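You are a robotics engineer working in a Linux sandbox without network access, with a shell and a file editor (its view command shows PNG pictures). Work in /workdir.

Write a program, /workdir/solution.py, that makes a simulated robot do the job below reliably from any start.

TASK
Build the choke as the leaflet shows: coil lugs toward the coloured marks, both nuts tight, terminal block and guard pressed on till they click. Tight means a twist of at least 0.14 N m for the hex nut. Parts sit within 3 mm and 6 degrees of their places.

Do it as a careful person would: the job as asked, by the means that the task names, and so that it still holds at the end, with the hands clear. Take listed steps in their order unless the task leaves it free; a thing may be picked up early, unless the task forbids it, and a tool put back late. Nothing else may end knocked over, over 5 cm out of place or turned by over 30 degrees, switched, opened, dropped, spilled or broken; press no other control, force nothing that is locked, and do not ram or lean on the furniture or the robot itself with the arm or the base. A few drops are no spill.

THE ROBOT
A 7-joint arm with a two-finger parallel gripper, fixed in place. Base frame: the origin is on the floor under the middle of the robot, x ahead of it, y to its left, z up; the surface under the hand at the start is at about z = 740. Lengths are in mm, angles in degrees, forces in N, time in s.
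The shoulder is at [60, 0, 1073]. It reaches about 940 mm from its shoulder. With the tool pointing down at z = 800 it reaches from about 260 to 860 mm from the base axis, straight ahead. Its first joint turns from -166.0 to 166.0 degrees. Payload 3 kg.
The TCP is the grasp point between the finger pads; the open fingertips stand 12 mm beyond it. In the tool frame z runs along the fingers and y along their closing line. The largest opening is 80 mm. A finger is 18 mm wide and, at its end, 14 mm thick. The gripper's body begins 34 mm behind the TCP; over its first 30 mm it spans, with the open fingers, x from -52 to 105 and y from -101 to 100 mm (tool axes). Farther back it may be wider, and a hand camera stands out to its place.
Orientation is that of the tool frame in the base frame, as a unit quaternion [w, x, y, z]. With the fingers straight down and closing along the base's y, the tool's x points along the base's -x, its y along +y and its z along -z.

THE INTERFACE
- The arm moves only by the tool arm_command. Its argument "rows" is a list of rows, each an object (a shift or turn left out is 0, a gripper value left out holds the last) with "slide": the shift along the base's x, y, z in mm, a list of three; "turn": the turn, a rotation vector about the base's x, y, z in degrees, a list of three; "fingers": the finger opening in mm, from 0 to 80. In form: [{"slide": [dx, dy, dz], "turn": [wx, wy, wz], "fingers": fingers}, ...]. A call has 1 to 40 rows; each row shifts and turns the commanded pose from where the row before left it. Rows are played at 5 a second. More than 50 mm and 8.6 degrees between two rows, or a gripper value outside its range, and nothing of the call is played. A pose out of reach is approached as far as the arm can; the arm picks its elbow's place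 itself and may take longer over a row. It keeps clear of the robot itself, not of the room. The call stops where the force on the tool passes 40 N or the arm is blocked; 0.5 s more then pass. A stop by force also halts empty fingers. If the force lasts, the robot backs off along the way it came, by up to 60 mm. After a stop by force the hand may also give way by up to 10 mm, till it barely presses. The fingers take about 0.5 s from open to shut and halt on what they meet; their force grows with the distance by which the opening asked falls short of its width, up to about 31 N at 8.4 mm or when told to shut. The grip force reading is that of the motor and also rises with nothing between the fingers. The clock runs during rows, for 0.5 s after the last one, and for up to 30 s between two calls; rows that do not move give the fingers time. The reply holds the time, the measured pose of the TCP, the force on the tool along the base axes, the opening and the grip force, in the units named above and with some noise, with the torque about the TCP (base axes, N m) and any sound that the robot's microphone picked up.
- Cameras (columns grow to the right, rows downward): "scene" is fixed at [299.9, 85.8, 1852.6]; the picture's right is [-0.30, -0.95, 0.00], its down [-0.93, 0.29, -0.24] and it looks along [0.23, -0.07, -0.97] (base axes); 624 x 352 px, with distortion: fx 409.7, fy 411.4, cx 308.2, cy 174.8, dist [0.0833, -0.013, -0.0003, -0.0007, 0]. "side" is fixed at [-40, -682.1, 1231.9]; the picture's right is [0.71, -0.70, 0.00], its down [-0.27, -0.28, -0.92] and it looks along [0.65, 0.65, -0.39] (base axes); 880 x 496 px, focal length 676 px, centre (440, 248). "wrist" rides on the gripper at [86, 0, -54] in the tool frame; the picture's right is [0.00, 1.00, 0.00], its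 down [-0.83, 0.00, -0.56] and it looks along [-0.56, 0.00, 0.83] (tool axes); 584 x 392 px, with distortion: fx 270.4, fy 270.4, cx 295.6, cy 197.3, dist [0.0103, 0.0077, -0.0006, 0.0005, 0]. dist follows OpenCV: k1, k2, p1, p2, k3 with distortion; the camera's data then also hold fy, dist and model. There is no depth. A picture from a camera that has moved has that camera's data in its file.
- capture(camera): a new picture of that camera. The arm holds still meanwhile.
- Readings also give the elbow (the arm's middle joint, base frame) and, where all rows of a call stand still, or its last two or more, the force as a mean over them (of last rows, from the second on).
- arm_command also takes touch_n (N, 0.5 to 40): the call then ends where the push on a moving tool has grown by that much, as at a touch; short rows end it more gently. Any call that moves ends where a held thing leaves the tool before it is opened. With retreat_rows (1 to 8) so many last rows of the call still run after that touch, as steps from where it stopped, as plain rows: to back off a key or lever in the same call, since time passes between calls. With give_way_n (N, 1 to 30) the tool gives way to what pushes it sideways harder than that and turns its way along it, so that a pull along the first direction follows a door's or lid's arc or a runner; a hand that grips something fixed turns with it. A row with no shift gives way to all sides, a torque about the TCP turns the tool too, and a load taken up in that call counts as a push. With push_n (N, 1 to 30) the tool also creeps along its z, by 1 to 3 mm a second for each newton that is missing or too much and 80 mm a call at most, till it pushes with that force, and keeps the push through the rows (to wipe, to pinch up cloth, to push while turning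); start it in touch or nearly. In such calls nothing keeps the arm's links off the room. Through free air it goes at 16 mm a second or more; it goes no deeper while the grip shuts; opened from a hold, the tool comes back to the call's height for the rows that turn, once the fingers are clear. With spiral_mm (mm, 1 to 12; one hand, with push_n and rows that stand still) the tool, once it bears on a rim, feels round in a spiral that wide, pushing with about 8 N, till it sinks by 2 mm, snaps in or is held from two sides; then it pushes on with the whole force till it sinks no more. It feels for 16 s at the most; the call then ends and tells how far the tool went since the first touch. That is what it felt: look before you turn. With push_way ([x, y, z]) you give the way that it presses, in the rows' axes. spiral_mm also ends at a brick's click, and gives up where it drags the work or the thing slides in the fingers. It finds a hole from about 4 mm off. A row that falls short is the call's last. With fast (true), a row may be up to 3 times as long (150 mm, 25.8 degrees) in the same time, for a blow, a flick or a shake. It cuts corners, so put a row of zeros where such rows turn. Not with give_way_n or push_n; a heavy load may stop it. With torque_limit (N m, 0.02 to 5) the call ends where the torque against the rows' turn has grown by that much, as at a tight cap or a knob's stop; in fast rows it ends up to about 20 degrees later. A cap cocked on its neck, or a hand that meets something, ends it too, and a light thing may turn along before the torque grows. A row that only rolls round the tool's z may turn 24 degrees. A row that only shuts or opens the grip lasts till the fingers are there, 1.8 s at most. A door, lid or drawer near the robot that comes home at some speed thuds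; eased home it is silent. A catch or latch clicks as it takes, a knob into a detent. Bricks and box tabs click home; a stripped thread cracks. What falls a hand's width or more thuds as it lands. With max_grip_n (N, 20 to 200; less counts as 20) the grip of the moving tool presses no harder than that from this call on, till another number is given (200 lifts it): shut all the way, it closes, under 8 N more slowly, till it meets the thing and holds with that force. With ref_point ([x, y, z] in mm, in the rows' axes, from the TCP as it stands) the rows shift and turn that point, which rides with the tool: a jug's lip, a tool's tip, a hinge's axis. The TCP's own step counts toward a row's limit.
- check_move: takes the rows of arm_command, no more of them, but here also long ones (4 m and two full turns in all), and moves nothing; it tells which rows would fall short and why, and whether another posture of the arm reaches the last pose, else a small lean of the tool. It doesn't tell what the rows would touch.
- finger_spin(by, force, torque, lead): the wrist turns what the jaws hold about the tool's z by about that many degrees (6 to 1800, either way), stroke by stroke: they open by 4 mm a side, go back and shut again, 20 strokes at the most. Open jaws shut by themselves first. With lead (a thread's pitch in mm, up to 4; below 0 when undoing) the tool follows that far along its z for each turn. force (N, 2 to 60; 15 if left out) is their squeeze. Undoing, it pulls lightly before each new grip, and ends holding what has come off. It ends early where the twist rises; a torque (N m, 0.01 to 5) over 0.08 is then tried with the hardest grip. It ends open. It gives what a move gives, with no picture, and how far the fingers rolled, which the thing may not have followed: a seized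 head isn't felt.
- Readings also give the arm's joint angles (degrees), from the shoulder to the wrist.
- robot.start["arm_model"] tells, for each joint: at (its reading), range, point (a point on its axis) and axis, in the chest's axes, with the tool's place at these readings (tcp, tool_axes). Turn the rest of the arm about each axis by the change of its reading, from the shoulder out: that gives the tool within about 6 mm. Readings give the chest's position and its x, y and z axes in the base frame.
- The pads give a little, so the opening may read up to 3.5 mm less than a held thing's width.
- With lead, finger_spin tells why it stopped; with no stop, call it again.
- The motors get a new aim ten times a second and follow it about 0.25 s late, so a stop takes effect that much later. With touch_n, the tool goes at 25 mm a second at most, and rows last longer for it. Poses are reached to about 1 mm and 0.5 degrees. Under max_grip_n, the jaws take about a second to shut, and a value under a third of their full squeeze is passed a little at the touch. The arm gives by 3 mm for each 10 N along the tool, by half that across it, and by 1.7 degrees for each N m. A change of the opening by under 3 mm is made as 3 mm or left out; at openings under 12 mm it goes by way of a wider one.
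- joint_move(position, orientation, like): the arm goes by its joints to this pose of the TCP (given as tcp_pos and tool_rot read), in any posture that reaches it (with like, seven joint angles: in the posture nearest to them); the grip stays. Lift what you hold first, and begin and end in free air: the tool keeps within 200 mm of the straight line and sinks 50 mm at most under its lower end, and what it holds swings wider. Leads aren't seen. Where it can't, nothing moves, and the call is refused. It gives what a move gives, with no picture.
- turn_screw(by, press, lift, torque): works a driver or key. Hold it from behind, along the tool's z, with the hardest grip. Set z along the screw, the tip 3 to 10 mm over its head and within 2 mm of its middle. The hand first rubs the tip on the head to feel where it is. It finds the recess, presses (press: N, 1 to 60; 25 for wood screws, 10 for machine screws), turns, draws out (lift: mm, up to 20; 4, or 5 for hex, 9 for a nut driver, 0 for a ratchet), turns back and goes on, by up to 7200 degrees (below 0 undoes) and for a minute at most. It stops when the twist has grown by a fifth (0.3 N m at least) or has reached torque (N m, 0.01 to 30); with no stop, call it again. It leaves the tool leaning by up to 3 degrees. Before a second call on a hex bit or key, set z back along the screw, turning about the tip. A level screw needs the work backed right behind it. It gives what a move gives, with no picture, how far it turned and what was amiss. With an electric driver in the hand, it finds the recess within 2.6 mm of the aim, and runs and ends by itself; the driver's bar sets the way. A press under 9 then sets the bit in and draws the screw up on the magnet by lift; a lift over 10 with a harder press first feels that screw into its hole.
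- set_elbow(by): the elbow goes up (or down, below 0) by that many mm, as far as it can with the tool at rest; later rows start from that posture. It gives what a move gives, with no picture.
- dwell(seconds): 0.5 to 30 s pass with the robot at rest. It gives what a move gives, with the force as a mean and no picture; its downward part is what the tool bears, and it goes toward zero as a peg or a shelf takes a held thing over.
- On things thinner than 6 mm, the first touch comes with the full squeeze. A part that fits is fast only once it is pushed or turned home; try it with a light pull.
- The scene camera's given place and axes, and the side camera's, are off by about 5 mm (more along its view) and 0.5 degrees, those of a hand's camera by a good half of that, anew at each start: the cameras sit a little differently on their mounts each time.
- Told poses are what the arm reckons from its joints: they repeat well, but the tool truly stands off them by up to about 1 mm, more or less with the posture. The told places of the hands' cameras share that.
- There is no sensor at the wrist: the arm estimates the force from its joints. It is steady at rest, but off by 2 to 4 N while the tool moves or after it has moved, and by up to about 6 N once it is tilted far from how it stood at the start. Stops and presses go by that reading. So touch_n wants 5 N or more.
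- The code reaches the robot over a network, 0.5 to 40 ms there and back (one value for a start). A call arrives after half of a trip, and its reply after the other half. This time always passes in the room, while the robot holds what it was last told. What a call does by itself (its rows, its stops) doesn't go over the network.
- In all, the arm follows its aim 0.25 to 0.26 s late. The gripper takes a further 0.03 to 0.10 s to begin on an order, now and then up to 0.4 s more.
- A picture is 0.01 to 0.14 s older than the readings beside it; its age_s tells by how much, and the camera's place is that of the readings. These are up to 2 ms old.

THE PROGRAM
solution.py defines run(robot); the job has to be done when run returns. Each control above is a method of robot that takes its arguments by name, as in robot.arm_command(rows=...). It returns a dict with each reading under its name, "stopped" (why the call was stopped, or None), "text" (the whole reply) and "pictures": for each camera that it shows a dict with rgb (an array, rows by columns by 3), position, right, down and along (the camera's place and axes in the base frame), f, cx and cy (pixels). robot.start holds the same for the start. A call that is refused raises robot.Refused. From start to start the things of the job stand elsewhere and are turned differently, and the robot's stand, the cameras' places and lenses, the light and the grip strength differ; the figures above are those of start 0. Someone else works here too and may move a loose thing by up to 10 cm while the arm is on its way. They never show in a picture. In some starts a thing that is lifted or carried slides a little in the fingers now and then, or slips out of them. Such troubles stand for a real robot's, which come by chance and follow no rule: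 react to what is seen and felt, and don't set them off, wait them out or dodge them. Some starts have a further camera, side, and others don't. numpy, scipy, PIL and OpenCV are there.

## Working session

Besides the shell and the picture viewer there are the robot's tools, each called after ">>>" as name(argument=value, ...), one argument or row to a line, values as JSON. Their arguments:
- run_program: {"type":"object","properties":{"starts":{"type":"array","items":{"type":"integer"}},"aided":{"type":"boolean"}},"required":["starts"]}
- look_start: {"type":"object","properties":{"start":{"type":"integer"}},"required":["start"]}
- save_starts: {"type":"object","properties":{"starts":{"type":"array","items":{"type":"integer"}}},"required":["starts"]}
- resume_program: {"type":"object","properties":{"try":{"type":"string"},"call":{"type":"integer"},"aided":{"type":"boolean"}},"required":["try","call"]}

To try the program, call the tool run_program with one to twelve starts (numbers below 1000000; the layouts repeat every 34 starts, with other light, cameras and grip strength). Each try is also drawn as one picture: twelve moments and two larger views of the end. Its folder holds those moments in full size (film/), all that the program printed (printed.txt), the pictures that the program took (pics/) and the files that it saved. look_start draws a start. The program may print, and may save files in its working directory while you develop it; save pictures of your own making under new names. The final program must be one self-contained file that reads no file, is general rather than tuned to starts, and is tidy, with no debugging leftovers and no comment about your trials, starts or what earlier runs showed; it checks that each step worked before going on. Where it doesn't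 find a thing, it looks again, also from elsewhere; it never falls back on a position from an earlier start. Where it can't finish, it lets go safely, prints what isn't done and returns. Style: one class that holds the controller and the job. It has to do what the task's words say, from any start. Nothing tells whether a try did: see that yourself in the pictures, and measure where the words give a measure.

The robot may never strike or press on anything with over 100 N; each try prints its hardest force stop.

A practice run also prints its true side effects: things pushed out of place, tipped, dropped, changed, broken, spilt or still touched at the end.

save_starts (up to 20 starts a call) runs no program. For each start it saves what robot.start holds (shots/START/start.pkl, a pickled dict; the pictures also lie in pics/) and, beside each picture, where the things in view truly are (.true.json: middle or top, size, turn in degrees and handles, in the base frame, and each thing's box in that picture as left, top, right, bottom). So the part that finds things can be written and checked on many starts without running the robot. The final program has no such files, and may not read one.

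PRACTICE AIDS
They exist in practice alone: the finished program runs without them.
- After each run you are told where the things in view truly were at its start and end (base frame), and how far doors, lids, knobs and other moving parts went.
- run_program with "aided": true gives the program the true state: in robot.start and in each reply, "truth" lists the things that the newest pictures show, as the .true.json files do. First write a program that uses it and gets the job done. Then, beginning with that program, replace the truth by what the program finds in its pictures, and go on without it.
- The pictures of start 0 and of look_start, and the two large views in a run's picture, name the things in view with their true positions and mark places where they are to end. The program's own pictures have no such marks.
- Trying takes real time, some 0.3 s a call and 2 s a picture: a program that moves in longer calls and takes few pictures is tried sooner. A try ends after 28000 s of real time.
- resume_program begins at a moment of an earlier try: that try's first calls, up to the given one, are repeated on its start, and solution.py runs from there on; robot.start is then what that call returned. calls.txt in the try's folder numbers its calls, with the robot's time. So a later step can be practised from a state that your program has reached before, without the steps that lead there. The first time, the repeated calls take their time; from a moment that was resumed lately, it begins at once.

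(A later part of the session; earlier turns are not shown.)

```bash
cd /workdir; sed -n 470,815p src/f_control.py
```

```text
        return None

    # ------------------------------------------------------------ looking

    def snap(self):
        view = make_view(self.robot.capture(camera='wrist')['pictures']['wrist'], self.mount, self.opening)
        self.tool = view.tool
        if np.linalg.norm(step_between(self.aim, self.tool)) > 2.2:
            self.note('resync', step_between(self.aim, self.tool))
            self.aim = self.tool
        if self.held:
            self.held.pose = self.tool @ inv(self.grasp)
            view.blockers = [thing(self.held.kind, self.held.pose)]
        return view

    def snap_from(self, T):
        self.travel(T, None if self.held else 80)
        return self.snap()

    def look_at(self, point, distance, roll=0., pitch=0., but=None):
        """A picture of a point, from as near to the wanted place as the arm and the room allow."""
        out = point - self.arm.points[0]
        options = sorted(((abs(r) / 30 + abs(p) / 12 + d / 25, r, p, d) for r in range(-90, 91, 30)
                          for p in (-24, -12, 0, 12, 24) for d in (0, 35, 70, 130)), key=lambda o: o[0])
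        poses = []
        for _, r, p, d in options:
            R = turn('z', heading(out) + roll + r) @ DOWN @ turn('y', pitch + p)
            poses.append(shift(*point) @ R @ pose(CAMERA[:3, :3]) @ shift(z=-distance - d) @ inv(CAMERA))
        around = point + np.array([(x, y, 6) for x in (-12, 12) for y in (-12, 12)])
        screens = [o for o in self.others(but) if outside(o.shape, apply(inv(o.pose), [point]))[0] > 6]
        poses = [T for T, spare in zip(poses, self.reaches(poses)) if spare > 6]
        for must_clear in (screens, []):
            for T in poses:
                if self.room(T, 80, carrying=True) > 12 and self.free_above(T, 80) and not any(
                        hidden(o.shape, apply(inv(o.pose) @ T, CAMERA[:3, 3]), apply(inv(o.pose), around), 0).any()
                        for o in must_clear):
                    return self.snap_from(T)
        return self.overview(heading(out), np.clip(np.hypot(*out[:2]) - 140, 370, 600), 23)

    def overview(self, azimuth, radius, tilt):
        """A picture from high over the bench, with the camera so far out from the shoulder and tilted outward."""
        poses = [shift(*self.arm.points[0, :2], self.bench + 345) @ turn('z', azimuth) @ shift(radius - less)
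                 @ turn('y', -tilt) @ turn('z', 90) @ turn('x', 180) @ inv(CAMERA) for less in range(0, 161, 20)]
        for T, spare in zip(poses, self.reaches(poses)):
            if spare > 5 and self.room(T, 80, carrying=True) > 10:
                return self.snap_from(T)
        return self.snap()

    def plans(self, views, middle, size):
        """A function that lays the views onto a plane at some height over the bench."""
        return lru_cache(None)(lambda level, cell: from_above(views, ground_grid(middle, (size, size), cell),
                                                              self.bench + level))

    def measure(self, kind, T, views, but=None):
        """Fits a thing of some kind to the views, from pose T and from the turns of it that look nearly the same."""
        spec, others = KINDS[kind], self.others(but)
        views = best_views(views, spec.shape, T, 4 if kind == 'coil' else 3 if spec.grips else 8)

        def fitted(start):
            if spec.grips:
                return fit_part(spec.shape, start, views, self.ground, others)
            return fit(spec.shape, start, views, (6, 4, 2.5, 1.5), LEVEL, others)

        first = fitted(T)
        fits = [first] + [fitted(first.pose @ N) for N in spec.near[1:] if first.share > .15]
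        for f in fits:
            if kind == 'core' and not shows_marks(views, thing(kind, f.pose), self.grey):
                f.proof = -np.inf
            if kind == 'coil':  # only the lugs tell how it lies, and upside down is the less likely
                f.proof += 2 * fit(LUGS, f.pose, views, (2,), [.2] * 6, others).proof - 8 * (f.pose[2, 2] < -.7)
        best, *rivals = sorted(fits, key=lambda f: -f.proof)
        found = thing(kind, best.pose, margin={'core': 2., 'leaflet': 8.}.get(kind, .6 if 'board' in kind else 3.))
        found.share, found.proof = best.share, best.proof / len(spec.shape.points)
        found.clear = all(best.proof > f.proof + 14 for f in rivals)
        found.proof /= 1 + sum(o.kind == kind and overlap(o.shape, o.pose, found.shape, found.pose) for o in self.doubted)
        if kind == 'bar':  # any two long edges would pass for its sides
            found.proof *= min(1, best.crosswise / .5) ** 2
        if kind == 'yoke' and (np.abs(apply(inv(self.core.pose), best.pose[:3, 3])) < PLATE.high + (0, 0, 30)).all():
            found.proof *= .6  # so would those of the core's plate
        if kind == 'coil':
            hues = hues_at(views, apply(found.pose, WINDING), others + [found], self.grey)
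            found.colour = max(hues, key=hues.get) if max(hues.values()) > .25 else None
        return found

    def taken(self, kind, T):
        """Whether a thing of this kind at pose T would be inside something that is known."""
        rivals = self.others() + (self.boards if 'board' in kind or kind == 'leaflet' else [])
        return any(overlap(KINDS[kind].shape, T, o.shape, o.pose) for o in rivals)

    def at_hand(self, T):
        """Whether a place is on the stretch of bench that the work is done on."""
        aside = wrap(heading(T[:3, 3]) - heading(self.core.pose[:3, 3])) if self.core else 0
        return 200 < np.hypot(*T[:2, 3]) < 1020 and abs(aside) < 80

    def leads(self, kind, lie, views, plan_at, most):
        """The likeliest things of a kind that the views show lying in a certain way."""
        spec, found = KINDS[kind], []
        raised = kind in PARTS or kind == 'spanner'
        points, directions, level = top_edges(spec.shape, lie)
        rest = -apply(lie, spec.shape.corners)[:, 2].min()
        plan = plan_at(8 * round((level + rest + 4 * raised) / 8), 4 if spec.shape.radius > 190 else 2)
        ways = sum((lie @ S @ N @ inv(lie))[2, 2] > .9 for S in spec.alike for N in spec.near)
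        for score, x, y, a in likely_places(plan, points, directions, 360 / ways)[:150]:
            plain = sum(o.share > (.6 if kind in PARTS and len(views) > 3 else .25) for o in found)
            if plain == most or len(found) > most + 10 or score < .3:
                break
            z = ground_level(self.ground, np.array([[x, y, 0]]))[0] if raised else self.bench
            T = shift(x, y, z + rest) @ turn('z', a) @ lie
            if kind == 'leaflet' and T[:2, 1] @ (x, y) < 0:
                T = T @ turn('z', 180)
            if self.at_hand(T) and painted_as(spec, T, plan, self.grey) and not self.taken(kind, T):
                for view in best_views(views, spec.shape, T, 1):
                    ray = (x, y, plan.z) - view.camera[:3, 3]
                    T = shift(*ray[:2] * (z + rest + level - plan.z) / ray[2]) @ T
                found.append(self.measure(kind, lay_down(spec.shape, T, self.ground) if raised else T, views))
                found[-1].rank = score + min(found[-1].proof, .8)
        return [o for o in found if o.proof > (.2 if len(views) > 2 and kind in PARTS else .11)]

    def missing(self, kind):
        return KINDS[kind].count - sum(o.kind == kind for o in self.boards + self.things)

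    def find_missing(self, kinds, views, plan_at, any_way=False, beyond_doubt=False):
        """Searches the views for the things of some kinds that aren't known, and adds what it finds."""
        for kind in kinds:
            spec = KINDS[kind]
            missing = self.missing(kind)
            lies = spec.lies if any_way else spec.lies[:2 if kind in ('nut', 'yoke') else 1]
            leads = [o for lie in lies if missing > 0
                     for o in self.leads(kind, lie, views, plan_at, missing + (6 if kind == 'nut' else 1))]
            for found in sorted(leads, key=lambda o: -o.rank):
                sure = found.share > .66 and found.proof > .35
                if missing and (sure or not beyond_doubt) and not self.taken(kind, found.pose):
                    (self.boards if 'board' in kind else self.things).append(found)
                    self.note('found', kind, found.colour, untwist(found.pose), found.share, found.proof)
                    missing -= 1

    def forget(self, part):
        self.things = [o for o in self.things if o is not part]
        self.built = {name: o for name, o in self.built.items() if o is not part}
        self.done &= set(self.built)
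        self.lost.append(part)

    def has_moved(self, o, views, least):
        """Whether views from nearby that should show a certain share of a thing don't show it where it was."""
        return (best_views(views, o.shape, o.pose, 1, least, self.others(o))
                and min(gap(view.camera, o.pose) for view in views) < 380
                and self.measure(o.kind, o.pose, views, but=o).share < .28)

    def forget_moved(self, views):
        """Forgets the loose parts that the views should show but don't.  Tells whether there were any."""
        gone = [o for o in self.loose() if self.has_moved(o, views, .8)]
        for part in gone:
            self.note('gone', part.kind, part.pose[:3, 3])
            self.forget(part)
        return bool(gone)

    def catch_up(self, views):
        """Takes note of what the views show to have been moved."""
        if self.setbacks and self.has_moved(self.core, views, .15):
            self.find_core_again()
        self.forget_moved(views)

    def find_core(self):
        """Looks to either side, farther and farther, till the core is seen.  Gives the views by their azimuth."""
        start = polar(self.arm, self.tool)[0]
        views = {}
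        for radius in (370, 520):
            for k in (0, 1, -1, 2, -2, 3, -3, 4, -4, 5, -5):
                azimuth = start - 25 * k * (1 if start > 0 else -1)
                if abs(azimuth) < 110:
                    view = views[azimuth, radius] = self.overview(azimuth, radius, 12)
                    middle = apply(view.camera, (0, -100, 345))
                    self.find_missing(['core'], list(views.values()), self.plans(list(views.values()), middle, 900))
                    if self.things:
                        self.core = self.things[0]
                        return views
        raise RuntimeError('the core is not to be seen')

    def sweep(self, seen=()):
        """Pictures of the whole bench round the core, near and far; from other places each time."""
        azimuth, radius = polar(self.arm, self.core.pose)[:2]
        side = 1 if polar(self.arm, self.aim)[0] > azimuth else -1
        wider = 1 + .2 * (self.sweeps % 3)
        self.sweeps += 1
        near = [(azimuth + side * wider * a, 370, 12) for a in (50, 25, 0, -25, -50)]
        far = [(azimuth + side * wider * a, max(radius + 90, 570), 23) for a in (-45, -27, -9, 9, 27, 45)]
        return [self.overview(*place) for place in near + far
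                if not any(abs(a - place[0]) < 12 and r == place[1] for a, r in seen)]

    def survey(self):
        """Finds the core, how the camera sits on the hand, and everything else on the bench."""
        self.boards, self.things, self.core = [], [], None
        seen = self.find_core()
        views = list(seen.values()) + self.sweep(seen)
        self.core.pose = self.measure('core', self.core.pose, views, but=self.core).pose
        self.calibrate(views, views)
        plan_at = self.plans(views, self.core.pose[:3, 3], 1400)
        self.find_missing(FURNITURE[:2], views, plan_at)
        if self.boards:
            self.grey = np.median(np.concatenate([colours_at(views, apply(o.pose, o.shape.inner))
                                                  for o in self.boards]), 0)
        self.find_missing(FURNITURE[2:], views, plan_at)
        middle = apply(self.core.pose, (0, 0, 55))
        self.calibrate([self.look_at(middle, distance, roll, pitch, but=self.core) for distance, roll, pitch in
                        ((240, -70, 0), (230, -30, 25), (260, 0, -10), (230, 40, 25), (240, 80, 0))], views)
        self.find_missing(PARTS, views, self.plans(views, self.core.pose[:3, 3], 1400))
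        if any(map(self.missing, KINDS)):
            self.search_bench()

    def calibrate(self, views, earlier):
        """Measures how the camera sits on the hand from views of the core, and corrects some earlier views."""
        T, mount, share = calibrate(self.core.shape, self.core.pose, views, self.mount)
        self.note('calibrated', untwist(mount), untwist(T), share, self.grey)
        if share < .3:
            raise RuntimeError('the core is not where it seemed to be')
        self.core.pose, self.mount = T, mount
        for view in earlier:
            view.camera = view.told @ mount

    def search_bench(self):
        """Looks all over the bench, and then at the core, for whatever is missing."""
        views = self.sweep()
        self.forget_moved(views)
        self.find_missing(FURNITURE + PARTS, views, self.plans(views, self.core.pose[:3, 3], 1500), any_way=True)
        self.lost = [thing(kind, self.core.pose @ shift(x)) for kind in PARTS if self.missing(kind) for x in (-65, 65)]
        if not self.search_lost():
            self.doubted = []

    def search_lost(self):
        """Looks round the places where parts were that have slipped or been moved.  Tells whether it found them."""
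        kinds = {o.kind for o in self.lost}
        while self.lost:
            middle, kind = np.r_[self.lost[0].pose[:2, 3], self.bench + 40], self.lost[0].kind
            views = [self.look_at(middle, 270, roll, pitch, but=self.core) for roll, pitch in ((-75, 10), (0, 30), (75, 10))]
            self.catch_up(views)
            plan_at = self.plans(views, middle, 600)
            self.find_missing(PARTS, views, plan_at, any_way=True, beyond_doubt=True)
            if self.missing(kind):
                self.find_fallen(kind, views, plan_at, middle)
            self.lost = [o for o in self.lost if self.missing(o.kind)
                         and (o.kind != kind or np.linalg.norm(o.pose[:2, 3] - middle[:2]) > 80)]
        return not any(map(self.missing, kinds))

    def find_fallen(self, kind, views, plan_at, middle):
        """Searches round a point for a part that may also lean on something or lie on top of it, and adds it."""
        spec, known = KINDS[kind], [o for o in self.others() if gap(o.pose, shift(*middle)) < 300 + o.shape.radius]
        leads = [o for lie in spec.lies for o in self.leads(kind, lie, views, plan_at, 2)]
        starts = [shift(z=h) @ self.core.pose @ step.seat for step in STEPS for h in range(0, 70, 6)
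                  if step.kind == kind and step.name not in self.built]
        for view in sorted(views, key=lambda view: view.camera[2, 2]):
            if any(o.share > .66 and o.proof > .35 for o in leads):
                break
            starts += [shift(*d * unit(T[:3, 3] - view.camera[:3, 3])) @ T
                       for _, T in likely_poses(spec, view, middle, known + self.boards, self.grey)[:40]
                       for d in range(-24, 25, 8)]
            fits = [fit(spec.shape, T, views, (5,), others=known) for T in starts
                    if apply(T, spec.shape.corners)[:, 2].min() > self.bench - 10]
            tilted = [self.measure(kind, f.pose, views) for f in sorted(fits, key=lambda f: -f.proof)[:12]]
            leads += [o for o in tilted if o.share > .5 and o.proof > .2
                      and any(clearance(o.shape, o.pose, q.shape, q.pose) < 4 for q in known + self.ground)]
            leads, starts = [o for o in leads if not self.taken(kind, o.pose)], []
        self.note('fallen', kind, [(untwist(inv(self.core.pose) @ o.pose).round(), o.share, o.proof) for o in sorted(leads, key=lambda o: -o.proof)[:2]])
        if leads:
            self.things.append(max(leads, key=lambda o: o.proof))
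            self.count_if_seated(self.things[-1])

    def count_if_seated(self, part):
        """Counts a part as put on if it has fallen onto a seat that it suits."""
        for step in STEPS:
            if (step.kind, step.colour) == (part.kind, part.colour) and step.name not in self.built:
                seat = self.core.pose @ step.seat
                off = min((untwist(inv(seat @ S) @ part.pose) for S in KINDS[step.kind].alike), key=np.linalg.norm)
                height, turned = (20, 40) if step.kind == 'nut' else (3, 5)
                if (np.abs(off) < (2.5, 2.5, height, 6, 6, turned)).all():
                    part.pose = part.pose if step.kind == 'nut' else seat
                    self.clicked = False
                    self.count_as_built(step, part)

    def count_as_built(self, step, part):
        part.seated, part.margin = True, .3
        self.built[step.name] = part

    def inspect(self, part):
        """Looks closely at a loose part and what is round it.  Gives the part as it is found, or None."""
        views = []
        for roll in np.roll((0, 70, -70), self.setbacks):
            views.append(self.look_at(part.pose[:3, 3], 160 + part.shape.radius / 2, roll, but=part))
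            self.forget(part)
            self.catch_up(views)
            plan_at = self.plans(views, part.pose[:3, 3], 240 + 2 * part.shape.radius)
            leads = [self.measure(part.kind, part.pose, views)]
            leads += [o for lie in KINDS[part.kind].lies for o in self.leads(part.kind, lie, views, plan_at, 2)]
            found = max(leads, key=lambda o: o.proof * (.85 if flips_needed(o.kind, upward(o)) else 1))
            self.note('inspect', part.kind, found.colour, untwist(inv(part.pose) @ found.pose), found.share, [(o.pose[2, 2], o.proof) for o in sorted(leads, key=lambda o: -o.proof)[:3]])
            if found.share < (.45 if len(views) == 3 else .3) or found.proof < .08:
                self.doubted.append(part)
                break
            if part.kind == 'guard' and gap(found.pose, part.pose) < 20:
                found.pose = likest(found.pose, FOUR_WAYS, part.pose)
            self.lost = [o for o in self.lost if o is not part]
            self.things.append(found)
            part, found.views = found, views
            if found.share > .62 and found.clear and not self.setbacks and not flips_needed(part.kind, upward(part)):
                break
        self.search_lost()
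        return part if any(o is part for o in self.things) else None

    def look_in_hand(self, view):
        """Measures anew how the held part sits between the fingers."""
        view.blockers = []
        part, expected = self.held, self.tool @ inv(self.grasp)

        def best(starts, reaches):
            return max((fit(part.shape, T, [view], reaches, (3, 1, 3, 1, 5, 1), axes=self.tool[:3, :3]) for T in starts),
                       key=lambda f: f.proof)

        found = best([expected], (8, 5, 3, 2, 1.5))
        if found.share < .55:
            found = best([expected] + [self.tool @ shift(x, 0, z) @ turn('y', a) @ inv(self.grasp) for x in (-5, 0, 5)
                                       for z in (0, 5) for a in (-16, -8, 0, 8, 16)], (8, 5, 3, 2, 1.5))
        found = best([shift(*x * self.tool[:3, 0]) @ found.pose for x in (0, -2.2, 2.2)], (4, 2.5, 1.5))
        self.note('in hand', untwist(inv(expected) @ found.pose), found.share)
        if found.share < .25:
            raise RuntimeError(f'the {part.kind} is not seen in the fingers')
        part.pose, self.grasp = found.pose, inv(found.pose) @ self.tool
        view.blockers = [thing(part.kind, part.pose)]

    # ------------------------------------------------------------ taking and setting down

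    def check_hold(self):
        if self.held and self.opening < self.width - 4:
            part, self.held = self.held, None
            part.pose = self.tool @ inv(self.grasp)
            self.forget(part)
            raise RuntimeError(f'the {part.kind} slipped out of the fingers')

    def check_still_there(self, part):
        view, others = self.snap(), self.others(part)
        if self.forget_moved([view]):
            raise RuntimeError('something has been moved')
        if best_views([view], part.shape, part.pose, 1, .5, others):
            if fit(part.shape, part.pose, [view], others=others).share < .3:
                self.barred.append(self.aim)
                raise RuntimeError(f'the {part.kind} is not where it was')
            part.views = part.views[-3:] + [view]
```

```bash
cd /workdir; sed -n 815,1266p src/f_control.py
```

```text
    def take(self, part, g):
        """Takes a part and lifts it.  Tells False, with nothing taken, where a nearer look shows it turned otherwise."""
        above = part.pose @ g.G @ shift(z=-STANDOFF)
        self.travel(above, 80 if self.free_above(above, 80) else g.opening)
        self.check_still_there(part)
        found = self.measure(part.kind, part.pose, part.views, but=part)
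        change, part.pose = untwist(inv(part.pose) @ found.pose), found.pose
        self.note('before grasp', change, found.share)
        if np.abs(change[:3]).max() > 4 or np.abs(change[3:]).max() > 12:
            return False
        goal = self.above_ground(part.pose @ g.G, g.opening)
        local = apply(inv(goal) @ part.pose, part.shape.frame)
        clear = FINGERTIP + 5 - local[np.abs(local[:, 0]) < 12, 2].min()
        self.follow([self.aim] + self.line(self.aim, goal @ shift(z=-clear - 8), 20), g.opening)
        self.move(goal @ shift(z=-clear), 5)
        for _ in range(2):
            if self.move(goal, 5, touch_n=TOUCH) or gap(self.tool, goal) < 2:
                break
            self.move(goal @ shift(z=-clear), 8)
        else:
            self.barred.append(goal)
            raise RuntimeError(f'the fingers met something beside the {part.kind}')
        if not self.grip(g.width):
            if self.opening < 3:
                self.doubted.append(part)
                self.forget(part)
            raise RuntimeError(f'the fingers missed the {part.kind}')
        self.held, self.width = part, self.opening
        self.grasp = inv(part.pose) @ self.tool
        self.grasp[:3, 3] += g.G[:3, 1] * (g.G[:3, 1] @ (g.G[:3, 3] - self.grasp[:3, 3]))
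        self.grasp[:3, :3] = rotation(swing(self.grasp[:3, 1], g.G[:3, 1])) @ self.grasp[:3, :3]
        self.follow([shift(z=h) @ self.aim for h in (3, 10, 22, 38, 52, 60)])
        return True

    def above_ground(self, T, opening):
        """A pose of the tool, raised so far that the fingers don't touch the ground."""
        return shift(z=max(0, *(o.margin - clearance(fingers(round(opening)), T, o.shape, o.pose)
                                for o in self.ground))) @ T

    def let_go(self):
        self.held.pose = self.tool @ inv(self.grasp)
        self.held = None
        self.set_fingers(self.opening + 8)

    def set_down(self, release=None, up=None):
        """Sets the held part down on a board, at a planned pose of the tool or else as it hangs now."""
        part = self.held
        if release is None:
            part.pose = self.tool @ inv(self.grasp)
            up = upward(part)
            release = self.plan_set_down(part, self.grasp, self.width + 8, up, up)
            if release is None:
                release = self.plan_set_down(part, self.grasp, self.width + 8, up, self.grasp[:3, :3] @ -UP)
            if release is None:
                raise RuntimeError(f'there is no place to set the {part.kind} down')
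        self.travel(shift(z=45) @ release)
        self.move(shift(z=15) @ release, 10)
        self.move(self.above_ground(shift(z=-1.5) @ release, self.width + 8), 3, touch_n=6)
        self.let_go()
        self.move(self.aim @ shift(z=-45), 12)
        lying = pose(rotation(swing(part.pose[:3, :3] @ up, UP)) @ part.pose[:3, :3], part.pose[:3, 3])
        part.pose, part.views = lay_down(part.shape, lying, self.ground), []

    def carry(self, part, step=None):
        """Takes a part and sets it down on free ground, more nearly upright if it can be.  Tells whether it did."""
        for _ in range(2):
            g = self.plan_move(part, step)
            self.note('move', part.kind, g and (g.width, g.lean, g.opening, g.up, polar(self.arm, g.release)))
            if g is None:
                break
            if self.take(part, g):
                self.set_down(g.release @ inv(g.G) @ self.grasp, g.up)
                return True
        return False

    def slide(self, part, step=None):
        """Slides a part to where it can be taken, pushed or dragged under the fingertips.  Tells whether it did."""
        plan = self.plan_slide(part, step)
        self.note('push', part.kind, plan and (plan.dragged, step_between(part.pose, plan.lying), polar(self.arm, plan.start)))
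        if plan is None:
            return False
        self.travel(shift(z=STANDOFF) @ plan.start, plan.opening)
        self.check_still_there(part)
        if plan.dragged:
            self.move(shift(z=16) @ plan.start, 10)
            self.move(shift(z=-5) @ plan.start, 2, touch_n=6)
        elif not self.move(plan.start, 5, touch_n=TOUCH):
            self.barred.append(plan.start)
            raise RuntimeError(f'the fingers met something beside the {part.kind}')
        count = len(self.line(self.aim, plan.motion(1) @ self.aim, 4, 2))
        path = [plan.motion(k / count) @ self.aim for k in range(1, count + 1)]
        if plan.dragged:
            self.follow(path, push_n=TOUCH, push_way=(-UP).tolist())
            self.aim = self.tool
        else:
            self.follow(path, touch_n=18)
            self.move(plan.motion(-1 / count) @ self.aim)
        part.pose, part.views = plan.lying, []
        self.rise(30, 10)
        self.aim = self.tool
        return True

    def choose(self, step):
        """The loose part that suits a step best, one that has fallen on the core first; searches where none is known."""
        for _ in range(3):
            parts = [o for o in self.loose() if o.kind == step.kind and (o.colour == step.colour or not o.views)]
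            parts.sort(key=lambda o: (o.colour != step.colour, gap(o.pose, self.core.pose)))
            fallen = [o for o in parts if (np.abs(apply(inv(self.core.pose), o.pose[:3, 3])) < PLATE.high + 20)[:2].all()]
            if len(parts) > 1 and step.colour is None:
                return fallen[0] if fallen and self.setbacks < 4 else next(
                    (o for o in parts if self.plan_direct(o, step)), parts[0])
            if parts:
                return parts[0]
            self.search_bench()
        raise RuntimeError(f'no {step.kind} is to be found')

    def fetch(self, step):
        """Takes a part for a step, held so that it can go on.  Moves it, or what is in the way, first if need be."""
        for _ in range(8):
            part = self.inspect(self.choose(step))
            for _ in range(2 if part and part.colour == step.colour else 0):
                g = self.plan_direct(part, step)
                self.note('direct', g and (g.width, g.lean, g.opening, g.cost))
                if g is None:
                    self.make_way(part, step)
                    break
                if self.take(part, g):
                    return
        raise RuntimeError(f'no {step.kind} could be taken')

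    def make_way(self, part, step):
        """Moves a part to where, and turns it to how, it can be taken for its step; or moves a neighbour away."""
        (_, width, at), half = KINDS[step.kind].grips[0], KINDS[step.kind].half
        usual = shift(*at[:2], max(at[2] + PAD_MIDDLE, FINGERTIP + 2 - half[2])) @ DOWN
        seat_free = any(self.way_on(step, usual @ S @ turn('y', lean), width + 8, but=part)
                        for lean in self.leans_for(step) for S in TWO_WAYS)
        spot = part.pose if seat_free else self.core.pose @ step.seat
        near = sorted((o for o in self.loose() if o is not part and gap(o.pose, spot) < o.shape.radius + 150),
                      key=lambda o: gap(o.pose, spot) - o.shape.high[2])
        in_the_way = (o for o in near if self.supposing(o, shift(z=-500) @ o.pose, lambda: self.plan_move(part, step)))
        if not (seat_free and (self.carry(part, step) or any(map(self.clear_away, in_the_way)) or self.slide(part, step))
                or any(map(self.clear_away, near))):
            self.widest_berth = NARROW_BERTH
            raise RuntimeError(f'the {part.kind} lies so that the hand cannot take it')

    def clear_away(self, part):
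        """Moves a part that is in the way.  Tells whether it is no longer where it was."""
        if self.plan_move(part) or self.plan_slide(part):
            part = self.inspect(part)
            return part is None or self.carry(part) or self.slide(part)
        return False

    # ------------------------------------------------------------ putting on

    def line_up(self, step, hover):
        """Looks past the held part from either side at what it goes onto, and gives the part's place."""
        views = []
        for side in (-1, 1):
            for back, aside in ((45, 65) if step.kind == 'bar' else (-30, 50), (0, 50), (-30, 25), (0, 0)):
                T = shift(*hover[:2, :2] @ (back, side * aside), 0) @ hover
                if self.reaches([T])[0] > 4 and self.room(T, self.opening, carrying=True) > 9:
                    break
            self.follow(self.line(self.aim, T, 20) + [T]) if views else self.travel(T)
            views.append(self.snap())
            self.look_in_hand(views[-1])
        under = next((s for s in STEPS if s.kind == step.on), None)
        guide = self.built[under.name] if under else self.core
        spread = (10, 10, .7, .15, .15, 3) if under else (10, 10, .3, .01, .01, .01)
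        found = fit(guide.shape, guide.pose, views, spread=spread, others=self.others(guide))
        if found.share < .55:
            found = max((fit(guide.shape, guide.pose @ shift(x, y), views, spread=spread, others=self.others(guide))
                         for x in (-2.5, 0, 2.5) for y in (-4, -2, 0, 2, 4)), key=lambda f: f.proof)
        self.note('guide', untwist(inv(guide.pose) @ found.pose), found.share)
        if found.share < .25:
            self.find_core_again()
            raise RuntimeError(f'the {step.on} was not where it had been')
        return found.pose @ (shift(z=step.seat[2, 3] - under.seat[2, 3]) if under else step.seat)

    def find_core_again(self):
        """Measures the core's place anew, from higher up; what is built on it goes with it."""
        views = [self.look_at(self.core.pose[:3, 3], 330, roll, 15, but=self.core) for roll in (-50, 50)]
        known, self.things = self.things, []
        leads = self.leads('core', np.eye(4), views, self.plans(views, self.core.pose[:3, 3], 640), 2)
        self.things = known
        if leads:
            moved = max(leads, key=lambda o: o.rank).pose @ inv(self.core.pose)
            self.note('core again', step_between(self.core.pose, moved @ self.core.pose))
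            for o in [self.core, *self.built.values()]:
                o.pose = moved @ o.pose

    def put_on(self, step):
        """Brings the held part to its place on the core and lets it go there."""
        part = self.held
        to_rim = step.rim - step.seat[2, 3] + KINDS[step.kind].half[2]
        over = max(STUD_TOP - step.rim + 18, 22)
        self.look_in_hand(self.snap())
        _, S, _ = self.way_for_held(step)
        seat = self.line_up(step, shift(z=to_rim + over) @ self.core.pose @ step.seat @ S @ self.grasp)
        self.way_for_held(step)
        seat = likest(seat, KINDS[step.kind].alike, part.pose)
        self.move(shift(z=to_rim + over) @ seat @ self.grasp)
        self.move(shift(z=to_rim + 6) @ seat @ self.grasp, 12)
        self.look_in_hand(self.snap())
        lift = self.way_for_held(step)[2]
        home = seat @ self.grasp
        self.settle(shift(z=to_rim + 2) @ home)
        self.insert(step, home, lift)
        self.let_go()
        part.pose = seat
        self.count_as_built(step, part)

    def way_for_held(self, step):
        way = self.way_on(step, self.grasp, self.width + 8)
        if way is None or pad_area(step.kind, self.grasp) < LEAST_PAD_AREA / 2:
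            self.set_down()
            raise RuntimeError(f'the {step.kind} was not held so that it could go on')
        return way

    def insert(self, step, home, lift):
        """Lowers the held part till it is so much above its seat; presses those that click."""
        home_too = lift < 2.5 or step.kind == 'nut'
        self.rise(home[2, 3] + lift - 2 * home_too - self.tool[2, 3], 3, touch_n=TOUCH)
        self.clicked = self.heard_click()
        self.note('insert', step.name, step_between(home, self.tool), 'lift', lift, self.reply['ft_force'])
        before = np.inf
        while home_too and home[2, 3] + lift + 3 < self.tool[2, 3] < before - 1.5:
            before = self.tool[2, 3]
            self.follow([self.aim] * 3, push_n=TOUCH, spiral_mm=2.5)
            self.aim = self.tool
            self.clicked |= self.heard_click()
            self.note('spiral', step_between(home, self.tool), self.reply['text'].split('chest axes')[1][50:])
        if self.tool[2, 3] - home[2, 3] - lift > 3:
            if step.kind == 'guard' and self.setbacks:  # it is clear, and shows no other sign of being upside down
                self.grasp = turn(*UPSIDE_DOWN) @ self.grasp
            raise RuntimeError(f'the {step.kind} caught on its way down')
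        for force in (28, 36) if step.on != 'core' else ():
            if not self.clicked:
                self.rise(-16, 2, touch_n=force)
                self.clicked = self.heard_click()
                self.note('press', force, step_between(home, self.tool), self.reply['ft_force'], self.reply.get('heard'))
                self.move(shift(z=.5) @ home, 4)

    def heard_click(self):
        return any(sound in str(self.reply.get('heard')) for sound in ('snap', 'click'))

    def check_seated(self, step):
        """Draws the hand back and looks whether the part is on its seat.  Presses it down if it stands high."""
        part = self.built[step.name]
        ends = np.outer((-1, 1), KINDS[step.kind].half * X)
        for attempt in range(3):
            self.follow([self.aim] + self.line(self.aim, shift(z=max(70, self.bench + STUD_TOP + 40 - self.aim[2, 3]))
                                               @ self.aim, 20), self.opening)
            self.set_fingers(80)
            views = [self.snap()]
            if attempt:
                views.append(self.look_at(part.pose[:3, 3], 200, but=self.core))
            heights = np.arange(0, step.rim - step.seat[2, 3] + 2 * KINDS[step.kind].half[2], 4)
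            fits = [fit(part.shape, shift(z=h) @ part.pose, views, spread=(.3, .3, 5, 3, 3, 1), others=self.others(part))
                    for h in heights]
            found = fits[0] if fits[0].share > .55 else max(fits, key=lambda f: f.share * (f.proof > 0))
            high = (apply(found.pose, ends) - apply(part.pose, ends))[:, 2].max() > 3 + part.shape.radius / 35
            level = angle(found.pose[:3, 2], part.pose[:3, 2]) < 6
            self.note('seated', untwist(inv(part.pose) @ found.pose), found.share, fits[0].share)
            if found.share > .3 and level and not high and (step.on == 'core' or self.clicked or attempt == 2):
                return
            if found.share > .3 and (attempt or step.on != 'core'):
                self.press_down(step, found.pose)
        self.forget(part)
        if found.share > .45:
            self.things.append(thing(part.kind, found.pose))
        raise RuntimeError(f'the {step.name} is not on its seat')

    def press_down(self, step, T):
        """Presses with the fingertips on top of a part that is at pose T, on its way to its seat."""
        opening = {'collar': 28, 'coil': 28}.get(step.kind, 0)
        top = apply(T, (0, 0, self.built[step.name].shape.high[2] * np.sign(T[2, 2])))
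        poses = [pose((self.core.pose @ turn('z', a) @ DOWN)[:3, :3], top + FINGERTIP * UP) for a in (0, 180)]
        rest = self.others(self.built[step.name])
        for touch, spare in zip(poses, self.reaches(poses)):
            if spare > 3 and self.room(touch, opening, things=rest) > 0:
                self.travel(shift(z=60) @ touch, opening)
                self.move(shift(z=6) @ touch)
                depth = T[2, 3] - self.built[step.name].pose[2, 3] + (0 if step.on == 'core' else 14)
                self.move(shift(z=-depth - 2) @ touch, 2, touch_n=12 if step.on == 'core' else 34)
                self.clicked |= self.heard_click()
                return

    # ------------------------------------------------------------ the nuts

    def see_nut(self, step, anew=False):
        """Measures the nut on its stud, between the open fingers.  Its height is known better from its turns."""
        nut, view = self.built[step.name], self.snap()
        seat = pose(self.core.pose[:3, :3], (*nut.pose[:2, 3], self.core.pose[2, 3] + step.seat[2, 3]))
        spread = (.7, .7, 10, 1, 1, 30)
        found = fit(nut.shape, seat @ shift(z=nut.pose[2, 3] - seat[2, 3])
                    @ turn('z', heading(nut.pose[:3, 0]) - heading(seat[:3, 0])), [view], spread=spread)
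        if anew or found.share < .55:
            found = max((fit(nut.shape, seat @ shift(z=h) @ turn('z', a), [view], spread=spread)
                         for h in range(0, 19, 2) for a in (0, 20, 40)), key=lambda f: f.share)
        self.note('nut', untwist(inv(self.core.pose @ step.seat) @ found.pose), found.share, nut.height)
        if found.share < .35:
            if self.setbacks:
                self.forget(nut)
            raise RuntimeError('the nut is not seen on its stud')
        nut.pose, seen = found.pose, found.pose[2, 3] - seat[2, 3]
        if nut.height is None:
            nut.height = THREAD_START if seen > THREAD_START - 1.5 else seen
        nut.height = np.clip(nut.height, seen - 1.8, seen + 1.8)

    def at_nut(self, nut, roll):
        """The tool's pose round a nut on its stud, for a roll of the wrist.  It leans a little if the arm has to."""
        upright = polar(self.arm, shift(*nut.pose[:3, 3] + 8 * UP) @ DOWN)[:3]
        poses = [from_polar(self.arm, [*upright, roll, 0, lean]) for lean in (0, 1, 2, 3, 4, -2, -4)]
        return next((T for T, spare in zip(poses, self.reaches(poses)) if spare > 1.5), poses[0])

    def roll_by(self, degrees):
        """Rolls the hand about the tool's axis; above 0 is the way that tightens."""
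        count = int(abs(degrees) / 23) + 1
        return self.follow([self.aim @ turn('z', degrees * k / count) for k in range(1, count + 1)])

    def go_to_nut(self, step):
        """Brings the open fingers round a nut on its stud."""
        nut = self.built[step.name]
        if gap(self.tool, nut.pose) > 22:
            T = self.at_nut(nut, np.clip(polar(self.arm, self.aim)[3], -40, 130))
            self.travel(shift(z=35) @ T, 26)
            self.move(shift(z=max(0, self.core.pose[2, 3] + STUD_TOP + 3 - T[2, 3])) @ T, 6, touch_n=TOUCH)
        self.set_fingers(26)
        self.see_nut(step, anew=True)

    def grip_nut(self, nut):
        """Winds the wrist back and grips a nut by its flats.  Gives the degrees that the wrist can then turn."""
        low, high = self.arm.range[6] + (14, -14)
        joint = self.reply['joint angles'][6]
        back = joint - low
        back -= (heading(self.aim[:3, 0]) + back - heading(nut.pose[:3, 0])) % 60
        self.roll_by(-back)
        self.move(self.at_nut(nut, polar(self.arm, self.aim)[3]), 3)
        if not self.grip(13.3):
            raise RuntimeError('the fingers missed the nut on its stud')
        return high - joint + back

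    def release_nut(self, step, turned):
        nut, sunk = self.built[step.name], turned / 360 * THREAD_PITCH
        self.set_fingers(26)
        nut.pose, nut.height = shift(z=-sunk) @ nut.pose @ turn('z', -turned), nut.height - sunk
        self.see_nut(step)

    def run_down(self, step):
        """Turns a nut down its thread till it is just short of the bar."""
        nut = self.built[step.name]
        self.go_to_nut(step)
        for _ in range(12):
            if nut.height > .9:
                degrees = min(self.grip_nut(nut), (nut.height - .55) / THREAD_PITCH * 360)
                self.roll_by(degrees)
                self.release_nut(step, degrees)
        if nut.height > 2:
            raise RuntimeError('the nut does not go down its thread')

    def tighten(self, step, stride):
        """Turns a nut till it holds against the jaws and prises them apart.  Gives the greatest twist, in N m."""
        self.go_to_nut(step)
        for _ in range(5):
            most, turned, twist_felt = self.grip_nut(self.built[step.name]), 0, 0.
            least = self.opening
            while turned + stride < most and self.opening < max(least + .9, 13.1):
                self.roll_by(stride)
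                turned += stride
                least = min(least, self.opening)
                twist_felt = max(twist_felt, self.reply['wrist_torque'][2])
                self.note('  t', turned, self.opening, self.reply['wrist_torque'][2], self.reply.get('heard'))
            held_back = self.opening >= max(least + .9, 13.1)
            self.release_nut(step, turned - 25 * held_back)
            if held_back and self.built[step.name].height < 2:
                return twist_felt
        raise RuntimeError('the nut does not come tight')

    def fasten(self, step):
        """Runs a nut down.  With both down it tightens them in turn, as one alone would lever the bar up."""
        self.run_down(step)
        nuts = [s for s in STEPS if s.kind == 'nut' and s.name in self.built]
        if len(nuts) == 2:
            for s, stride in zip(nuts[::-1] * 2, (20, 20, 5, 5)):
                if not any(self.tighten(s, stride) > TIGHT or stride > 5 for _ in range(3)):
                    raise RuntimeError(f'the {s.name} is not tight')
                self.rise(40)
        else:
            self.rise(40)

    # ------------------------------------------------------------ the job

    def back_off(self):
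        """Draws the hand, and what it holds, clear of whatever it was at."""
        self.aim = self.aim if gap(self.aim, self.tool) < 3 else self.tool
        if not self.held and self.aim[2, 3] < self.bench + STUD_TOP + 30:
            self.set_fingers(self.opening + 8)
            self.move(self.aim @ shift(z=-30), 8)
        self.rise(max(0, self.bench + STUD_TOP + 60 - self.aim[2, 3]), 12)

    def attempt(self, name, action, times=8):
        """Tries an action till it works, backing off after each setback.  Tells whether it worked."""
        for self.setbacks in range(times):
            try:
                if self.setbacks:
                    self.back_off()
                if self.held and self.setbacks % 3 == 0:
                    self.set_down()
                action()
                return True
            except (RuntimeError, self.robot.Refused) as trouble:
                print(f'{name}: {trouble}')
                self.note('SETBACK', trouble)
        return False

    def do(self, step):
        self.note('STEP', step.name)
        if self.held and (self.held.kind, self.held.colour) != (step.kind, step.colour):
            self.set_down()
        if not self.held and not self.search_lost():
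            self.search_bench()
        if step.name not in self.built:
            if not self.held:
                self.fetch(step)
            self.put_on(step)
        if step.kind == 'nut':
            self.fasten(step)
        else:
            self.check_seated(step)
        self.done.add(step.name)
        self.doubted, self.barred, self.widest_berth = [], [], BERTH

    def withdraw(self):
        """Leaves nothing in the fingers, and the hand well clear of the work."""
        self.back_off()
        self.rise(max(0, self.bench + 260 - self.aim[2, 3]))

    def to_do(self):
        return [step for step in STEPS if step.name not in self.done]

    def run(self):
        going = self.attempt('survey', self.survey, 3)
        for _ in range(2 * len(STEPS)):
            if going and self.to_do():
                going = self.attempt(self.to_do()[0].name, lambda: self.do(self.to_do()[0]))
        self.attempt('withdrawing', self.withdraw, 4)
        print('Not done: ' + ', '.join(step.name for step in self.to_do()) if self.to_do() else 'The choke is built.')


def run(robot):
    ChokeBuilder(robot).run()
```

```bash
cd /workdir; cat src/c_vision.py
```

```text
# ---------------------------------------------------------------- fitting shapes to pictures

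def make_view(picture, mount, opening):
    """A wrist picture.  mount: how the camera truly sits against its told place."""
    u, _, vt = np.linalg.svd(np.array([picture['right'], picture['down'], picture['along']], float).T)
    told = pose(u @ vt, picture['position'])
    return SimpleNamespace(
        rgb=picture['rgb'], told=told, camera=told @ mount, tool=told @ inv(CAMERA), opening=round(opening),
        size=np.array(picture['rgb'].shape[1::-1]), centre=np.array([picture['cx'], picture['cy']]),
        focal=np.array([picture['f'], picture.get('fy', picture['f'])]),
        dist=np.array(picture.get('dist', np.zeros(5)), float), blockers=[])


def lens(view, points):
    """The pixels of points given in the camera's frame."""
    x, y = np.moveaxis(np.clip(points[..., :2] / np.maximum(points[..., 2:], 1.), -3, 3), -1, 0)
    k1, k2, p1, p2, k3 = view.dist
    r2 = np.minimum(x * x + y * y, 2.2)
    gain = 1 + r2 * (k1 + r2 * (k2 + r2 * k3))
    return view.centre + view.focal * np.stack([x * gain + 2 * p1 * x * y + p2 * (r2 + 2 * x * x),
                                                y * gain + p1 * (r2 + 2 * y * y) + 2 * p2 * x * y], -1)


def project(view, points):
    return lens(view, apply(inv(view.camera), points))


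def sample(image, pixels):
    """The image's values at a grid of pixels."""
    return cv2.remap(image, np.asarray(pixels, np.float32), None, cv2.INTER_LINEAR, borderMode=cv2.BORDER_REPLICATE)


def in_sight(view, points, others=()):
    """Which points of the room are in the picture, with neither the hand nor another thing before them."""
    local = apply(inv(view.camera), points)
    pixels = lens(view, local)
    seen = (local[:, 2] > 25) & (pixels > 4).all(1) & (pixels < view.size - 5).all(1)
    eye = view.camera[:3, 3]
    blockers = [(fingers(view.opening), view.tool, 1.)] + [(o.shape, o.pose, .8) for o in (*view.blockers, *others)]
    for shape, T, grow in blockers:
        if seen.any():
            rays = points[seen] - eye
            nearest = np.clip(rays @ (T[:3, 3] - eye) / (rays * rays).sum(1), 0, 1)
            if np.linalg.norm(eye + rays * nearest[:, None] - T[:3, 3], axis=1).min() < shape.radius + 2:
                seen[seen] = ~hidden(shape, apply(inv(T), eye), apply(inv(T), points[seen]), grow)
    return seen


def seen_edges(view, shape, T, others=()):
    """The points and directions, in its own frame, of those edges of a shape that the view shows."""
    eye = apply(inv(T), view.camera[:3, 3])
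    points, directions = outline(shape, eye)
    seen = ~hidden(shape, eye, points, -.3)
    seen[seen] = in_sight(view, apply(T, points[seen]), others)
    return points[seen], directions[seen]


def match_edges(view, C, points, directions, reach):
    """Looks across each edge for the picture's edge, at most reach pixels off.  C: the shape in the camera's frame.

    Gives the pixels found, the normals, and a weight from 0 to 1 for how plain each edge is.
    """
    pixels = lens(view, apply(C, points))
    tangent = unit(lens(view, apply(C, points + .5 * directions)) - pixels)
    normal = tangent[:, ::-1] * (1, -1)
    across = np.arange(-reach - 1.5, reach + 1.6, .5)
    grid = pixels[:, None] + across[None, :, None] * normal[:, None]
    profile = sum(sample(view.rgb, grid + k * tangent[:, None]).astype(np.float32) for k in (-1, 0, 1)) / 3
    profile = (profile[:, 2:] + 2 * profile[:, 1:-1] + profile[:, :-2]) / 4
    slope = np.linalg.norm(profile[:, 2:] - profile[:, :-2], axis=2)
    across, inner = across[3:-3], slope[:, 1:-1]
    peak = (inner >= slope[:, :-2]) & (inner > slope[:, 2:])
    best = (peak * inner / (inner + 15) * np.exp(-(across / reach) ** 2)).argmax(1)
    rows = np.arange(len(best))
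    a, b, c = slope[rows, best], slope[rows, best + 1], slope[rows, best + 2]
    offset = across[best] + .25 * np.clip((a - c) / np.minimum(a - 2 * b + c, -1e-6), -1, 1)
    return pixels + offset[:, None] * normal, normal, peak[rows, best] * b * b / (b * b + 50)


def edge_terms(view, C, points, found, normal):
    """The misses in pixels, and how they change with a twist of the shape and with one of the camera."""
    local = apply(C, points)
    miss = ((lens(view, local) - found) * normal).sum(1)
    side = normal * view.focal / local[:, 2:]
    push = np.c_[side, -(side * local[:, :2]).sum(1) / local[:, 2]]
    own = push @ C[:3, :3]
    return miss, np.c_[own, np.radians(np.cross(points, own))], -np.c_[push, np.radians(np.cross(local, push))]


LOOSE, RESTING, LEVEL = (10, 10, 5, 10, 10, 10), (10, 10, .5, .4, .4, 10), (30, 30, .05, .01, .01, 10)


def fit(shape, T, views, reaches=(4, 2.5, 1.5), spread=LOOSE, others=(), axes=np.eye(3)):
    """Moves a shape from pose T till its edges lie on those in the views.

    spread: how far it may plausibly be from there, along and about the base's axes, or others that are given.
    Gives the pose, the share of its edges in sight that were found (of all, and of those that run crosswise to
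    its x), and how much they speak for that pose.
    """
    expected, to_axes = T, np.kron(np.eye(2), axes.T @ T[:3, :3])
    stiffness = to_axes.T @ np.diag(.5 / np.square(spread)) @ to_axes
    for reach in reaches:
        matches, crosswise = [], []
        for view in views:
            points, directions = seen_edges(view, shape, T, others)
            if len(points) > 8:
                matches.append((view, points, *match_edges(view, inv(view.camera) @ T, points, directions, reach)))
                crosswise.extend(np.abs(directions[:, 0]) < .95)
        if not matches:
            return SimpleNamespace(pose=T, share=0., crosswise=0., proof=0.)
        plain = np.concatenate([m[4] for m in matches])
        for _ in range(3):
            terms = [edge_terms(view, inv(view.camera) @ T, points, found, normal)
                     for view, points, found, normal, _ in matches]
            miss, J = (np.concatenate([t[k] for t in terms]) for k in (0, 1))
            weighted = J.T * plain / (1 + (miss / (reach / 4)) ** 2)
            T = T @ twist(-np.linalg.solve(weighted @ J + stiffness,
                                           weighted @ miss + stiffness @ untwist(inv(expected) @ T)))
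    hits = plain * np.exp(-(miss / .8) ** 2)
    return SimpleNamespace(pose=T, share=hits.mean(), crosswise=hits[crosswise].sum() / max(sum(crosswise), 1),
                           proof=(hits - .25).sum())


def calibrate(core, T, views, mount):
    """Finds the core's pose together with how the camera sits on the hand, from views all round the core."""
    stiffness = np.diag(.5 / np.square([30, 30, 2, .2, .2, 30, 3, 3, 3, .4, .4, .4]))
    expected = T
    for reach in (6, 4, 3, 2, 1.5, 1.5):
        matches = []
        for view in views:
            view.camera = view.told @ mount
            points, directions = seen_edges(view, core, T)
            if len(points) > 8:
                matches.append((view, points, *match_edges(view, inv(view.camera) @ T, points, directions, reach)))
        plain = np.concatenate([m[4] for m in matches])
        for _ in range(3):
            terms = [edge_terms(view, inv(view.told @ mount) @ T, points, found, normal)
                     for view, points, found, normal, _ in matches]
            miss, J = np.concatenate([t[0] for t in terms]), np.concatenate([np.c_[t[1], t[2]] for t in terms])
            weighted = J.T * plain / (1 + (miss / (reach / 4)) ** 2) / 10
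            off = np.r_[untwist(inv(expected) @ T), untwist(mount)]
            change = -np.linalg.solve(weighted @ J + stiffness, weighted @ miss + stiffness @ off)
            T, mount = T @ twist(change[:6]), mount @ twist(change[6:])
    return T, mount, (plain * np.exp(-(miss / .8) ** 2)).mean()
```

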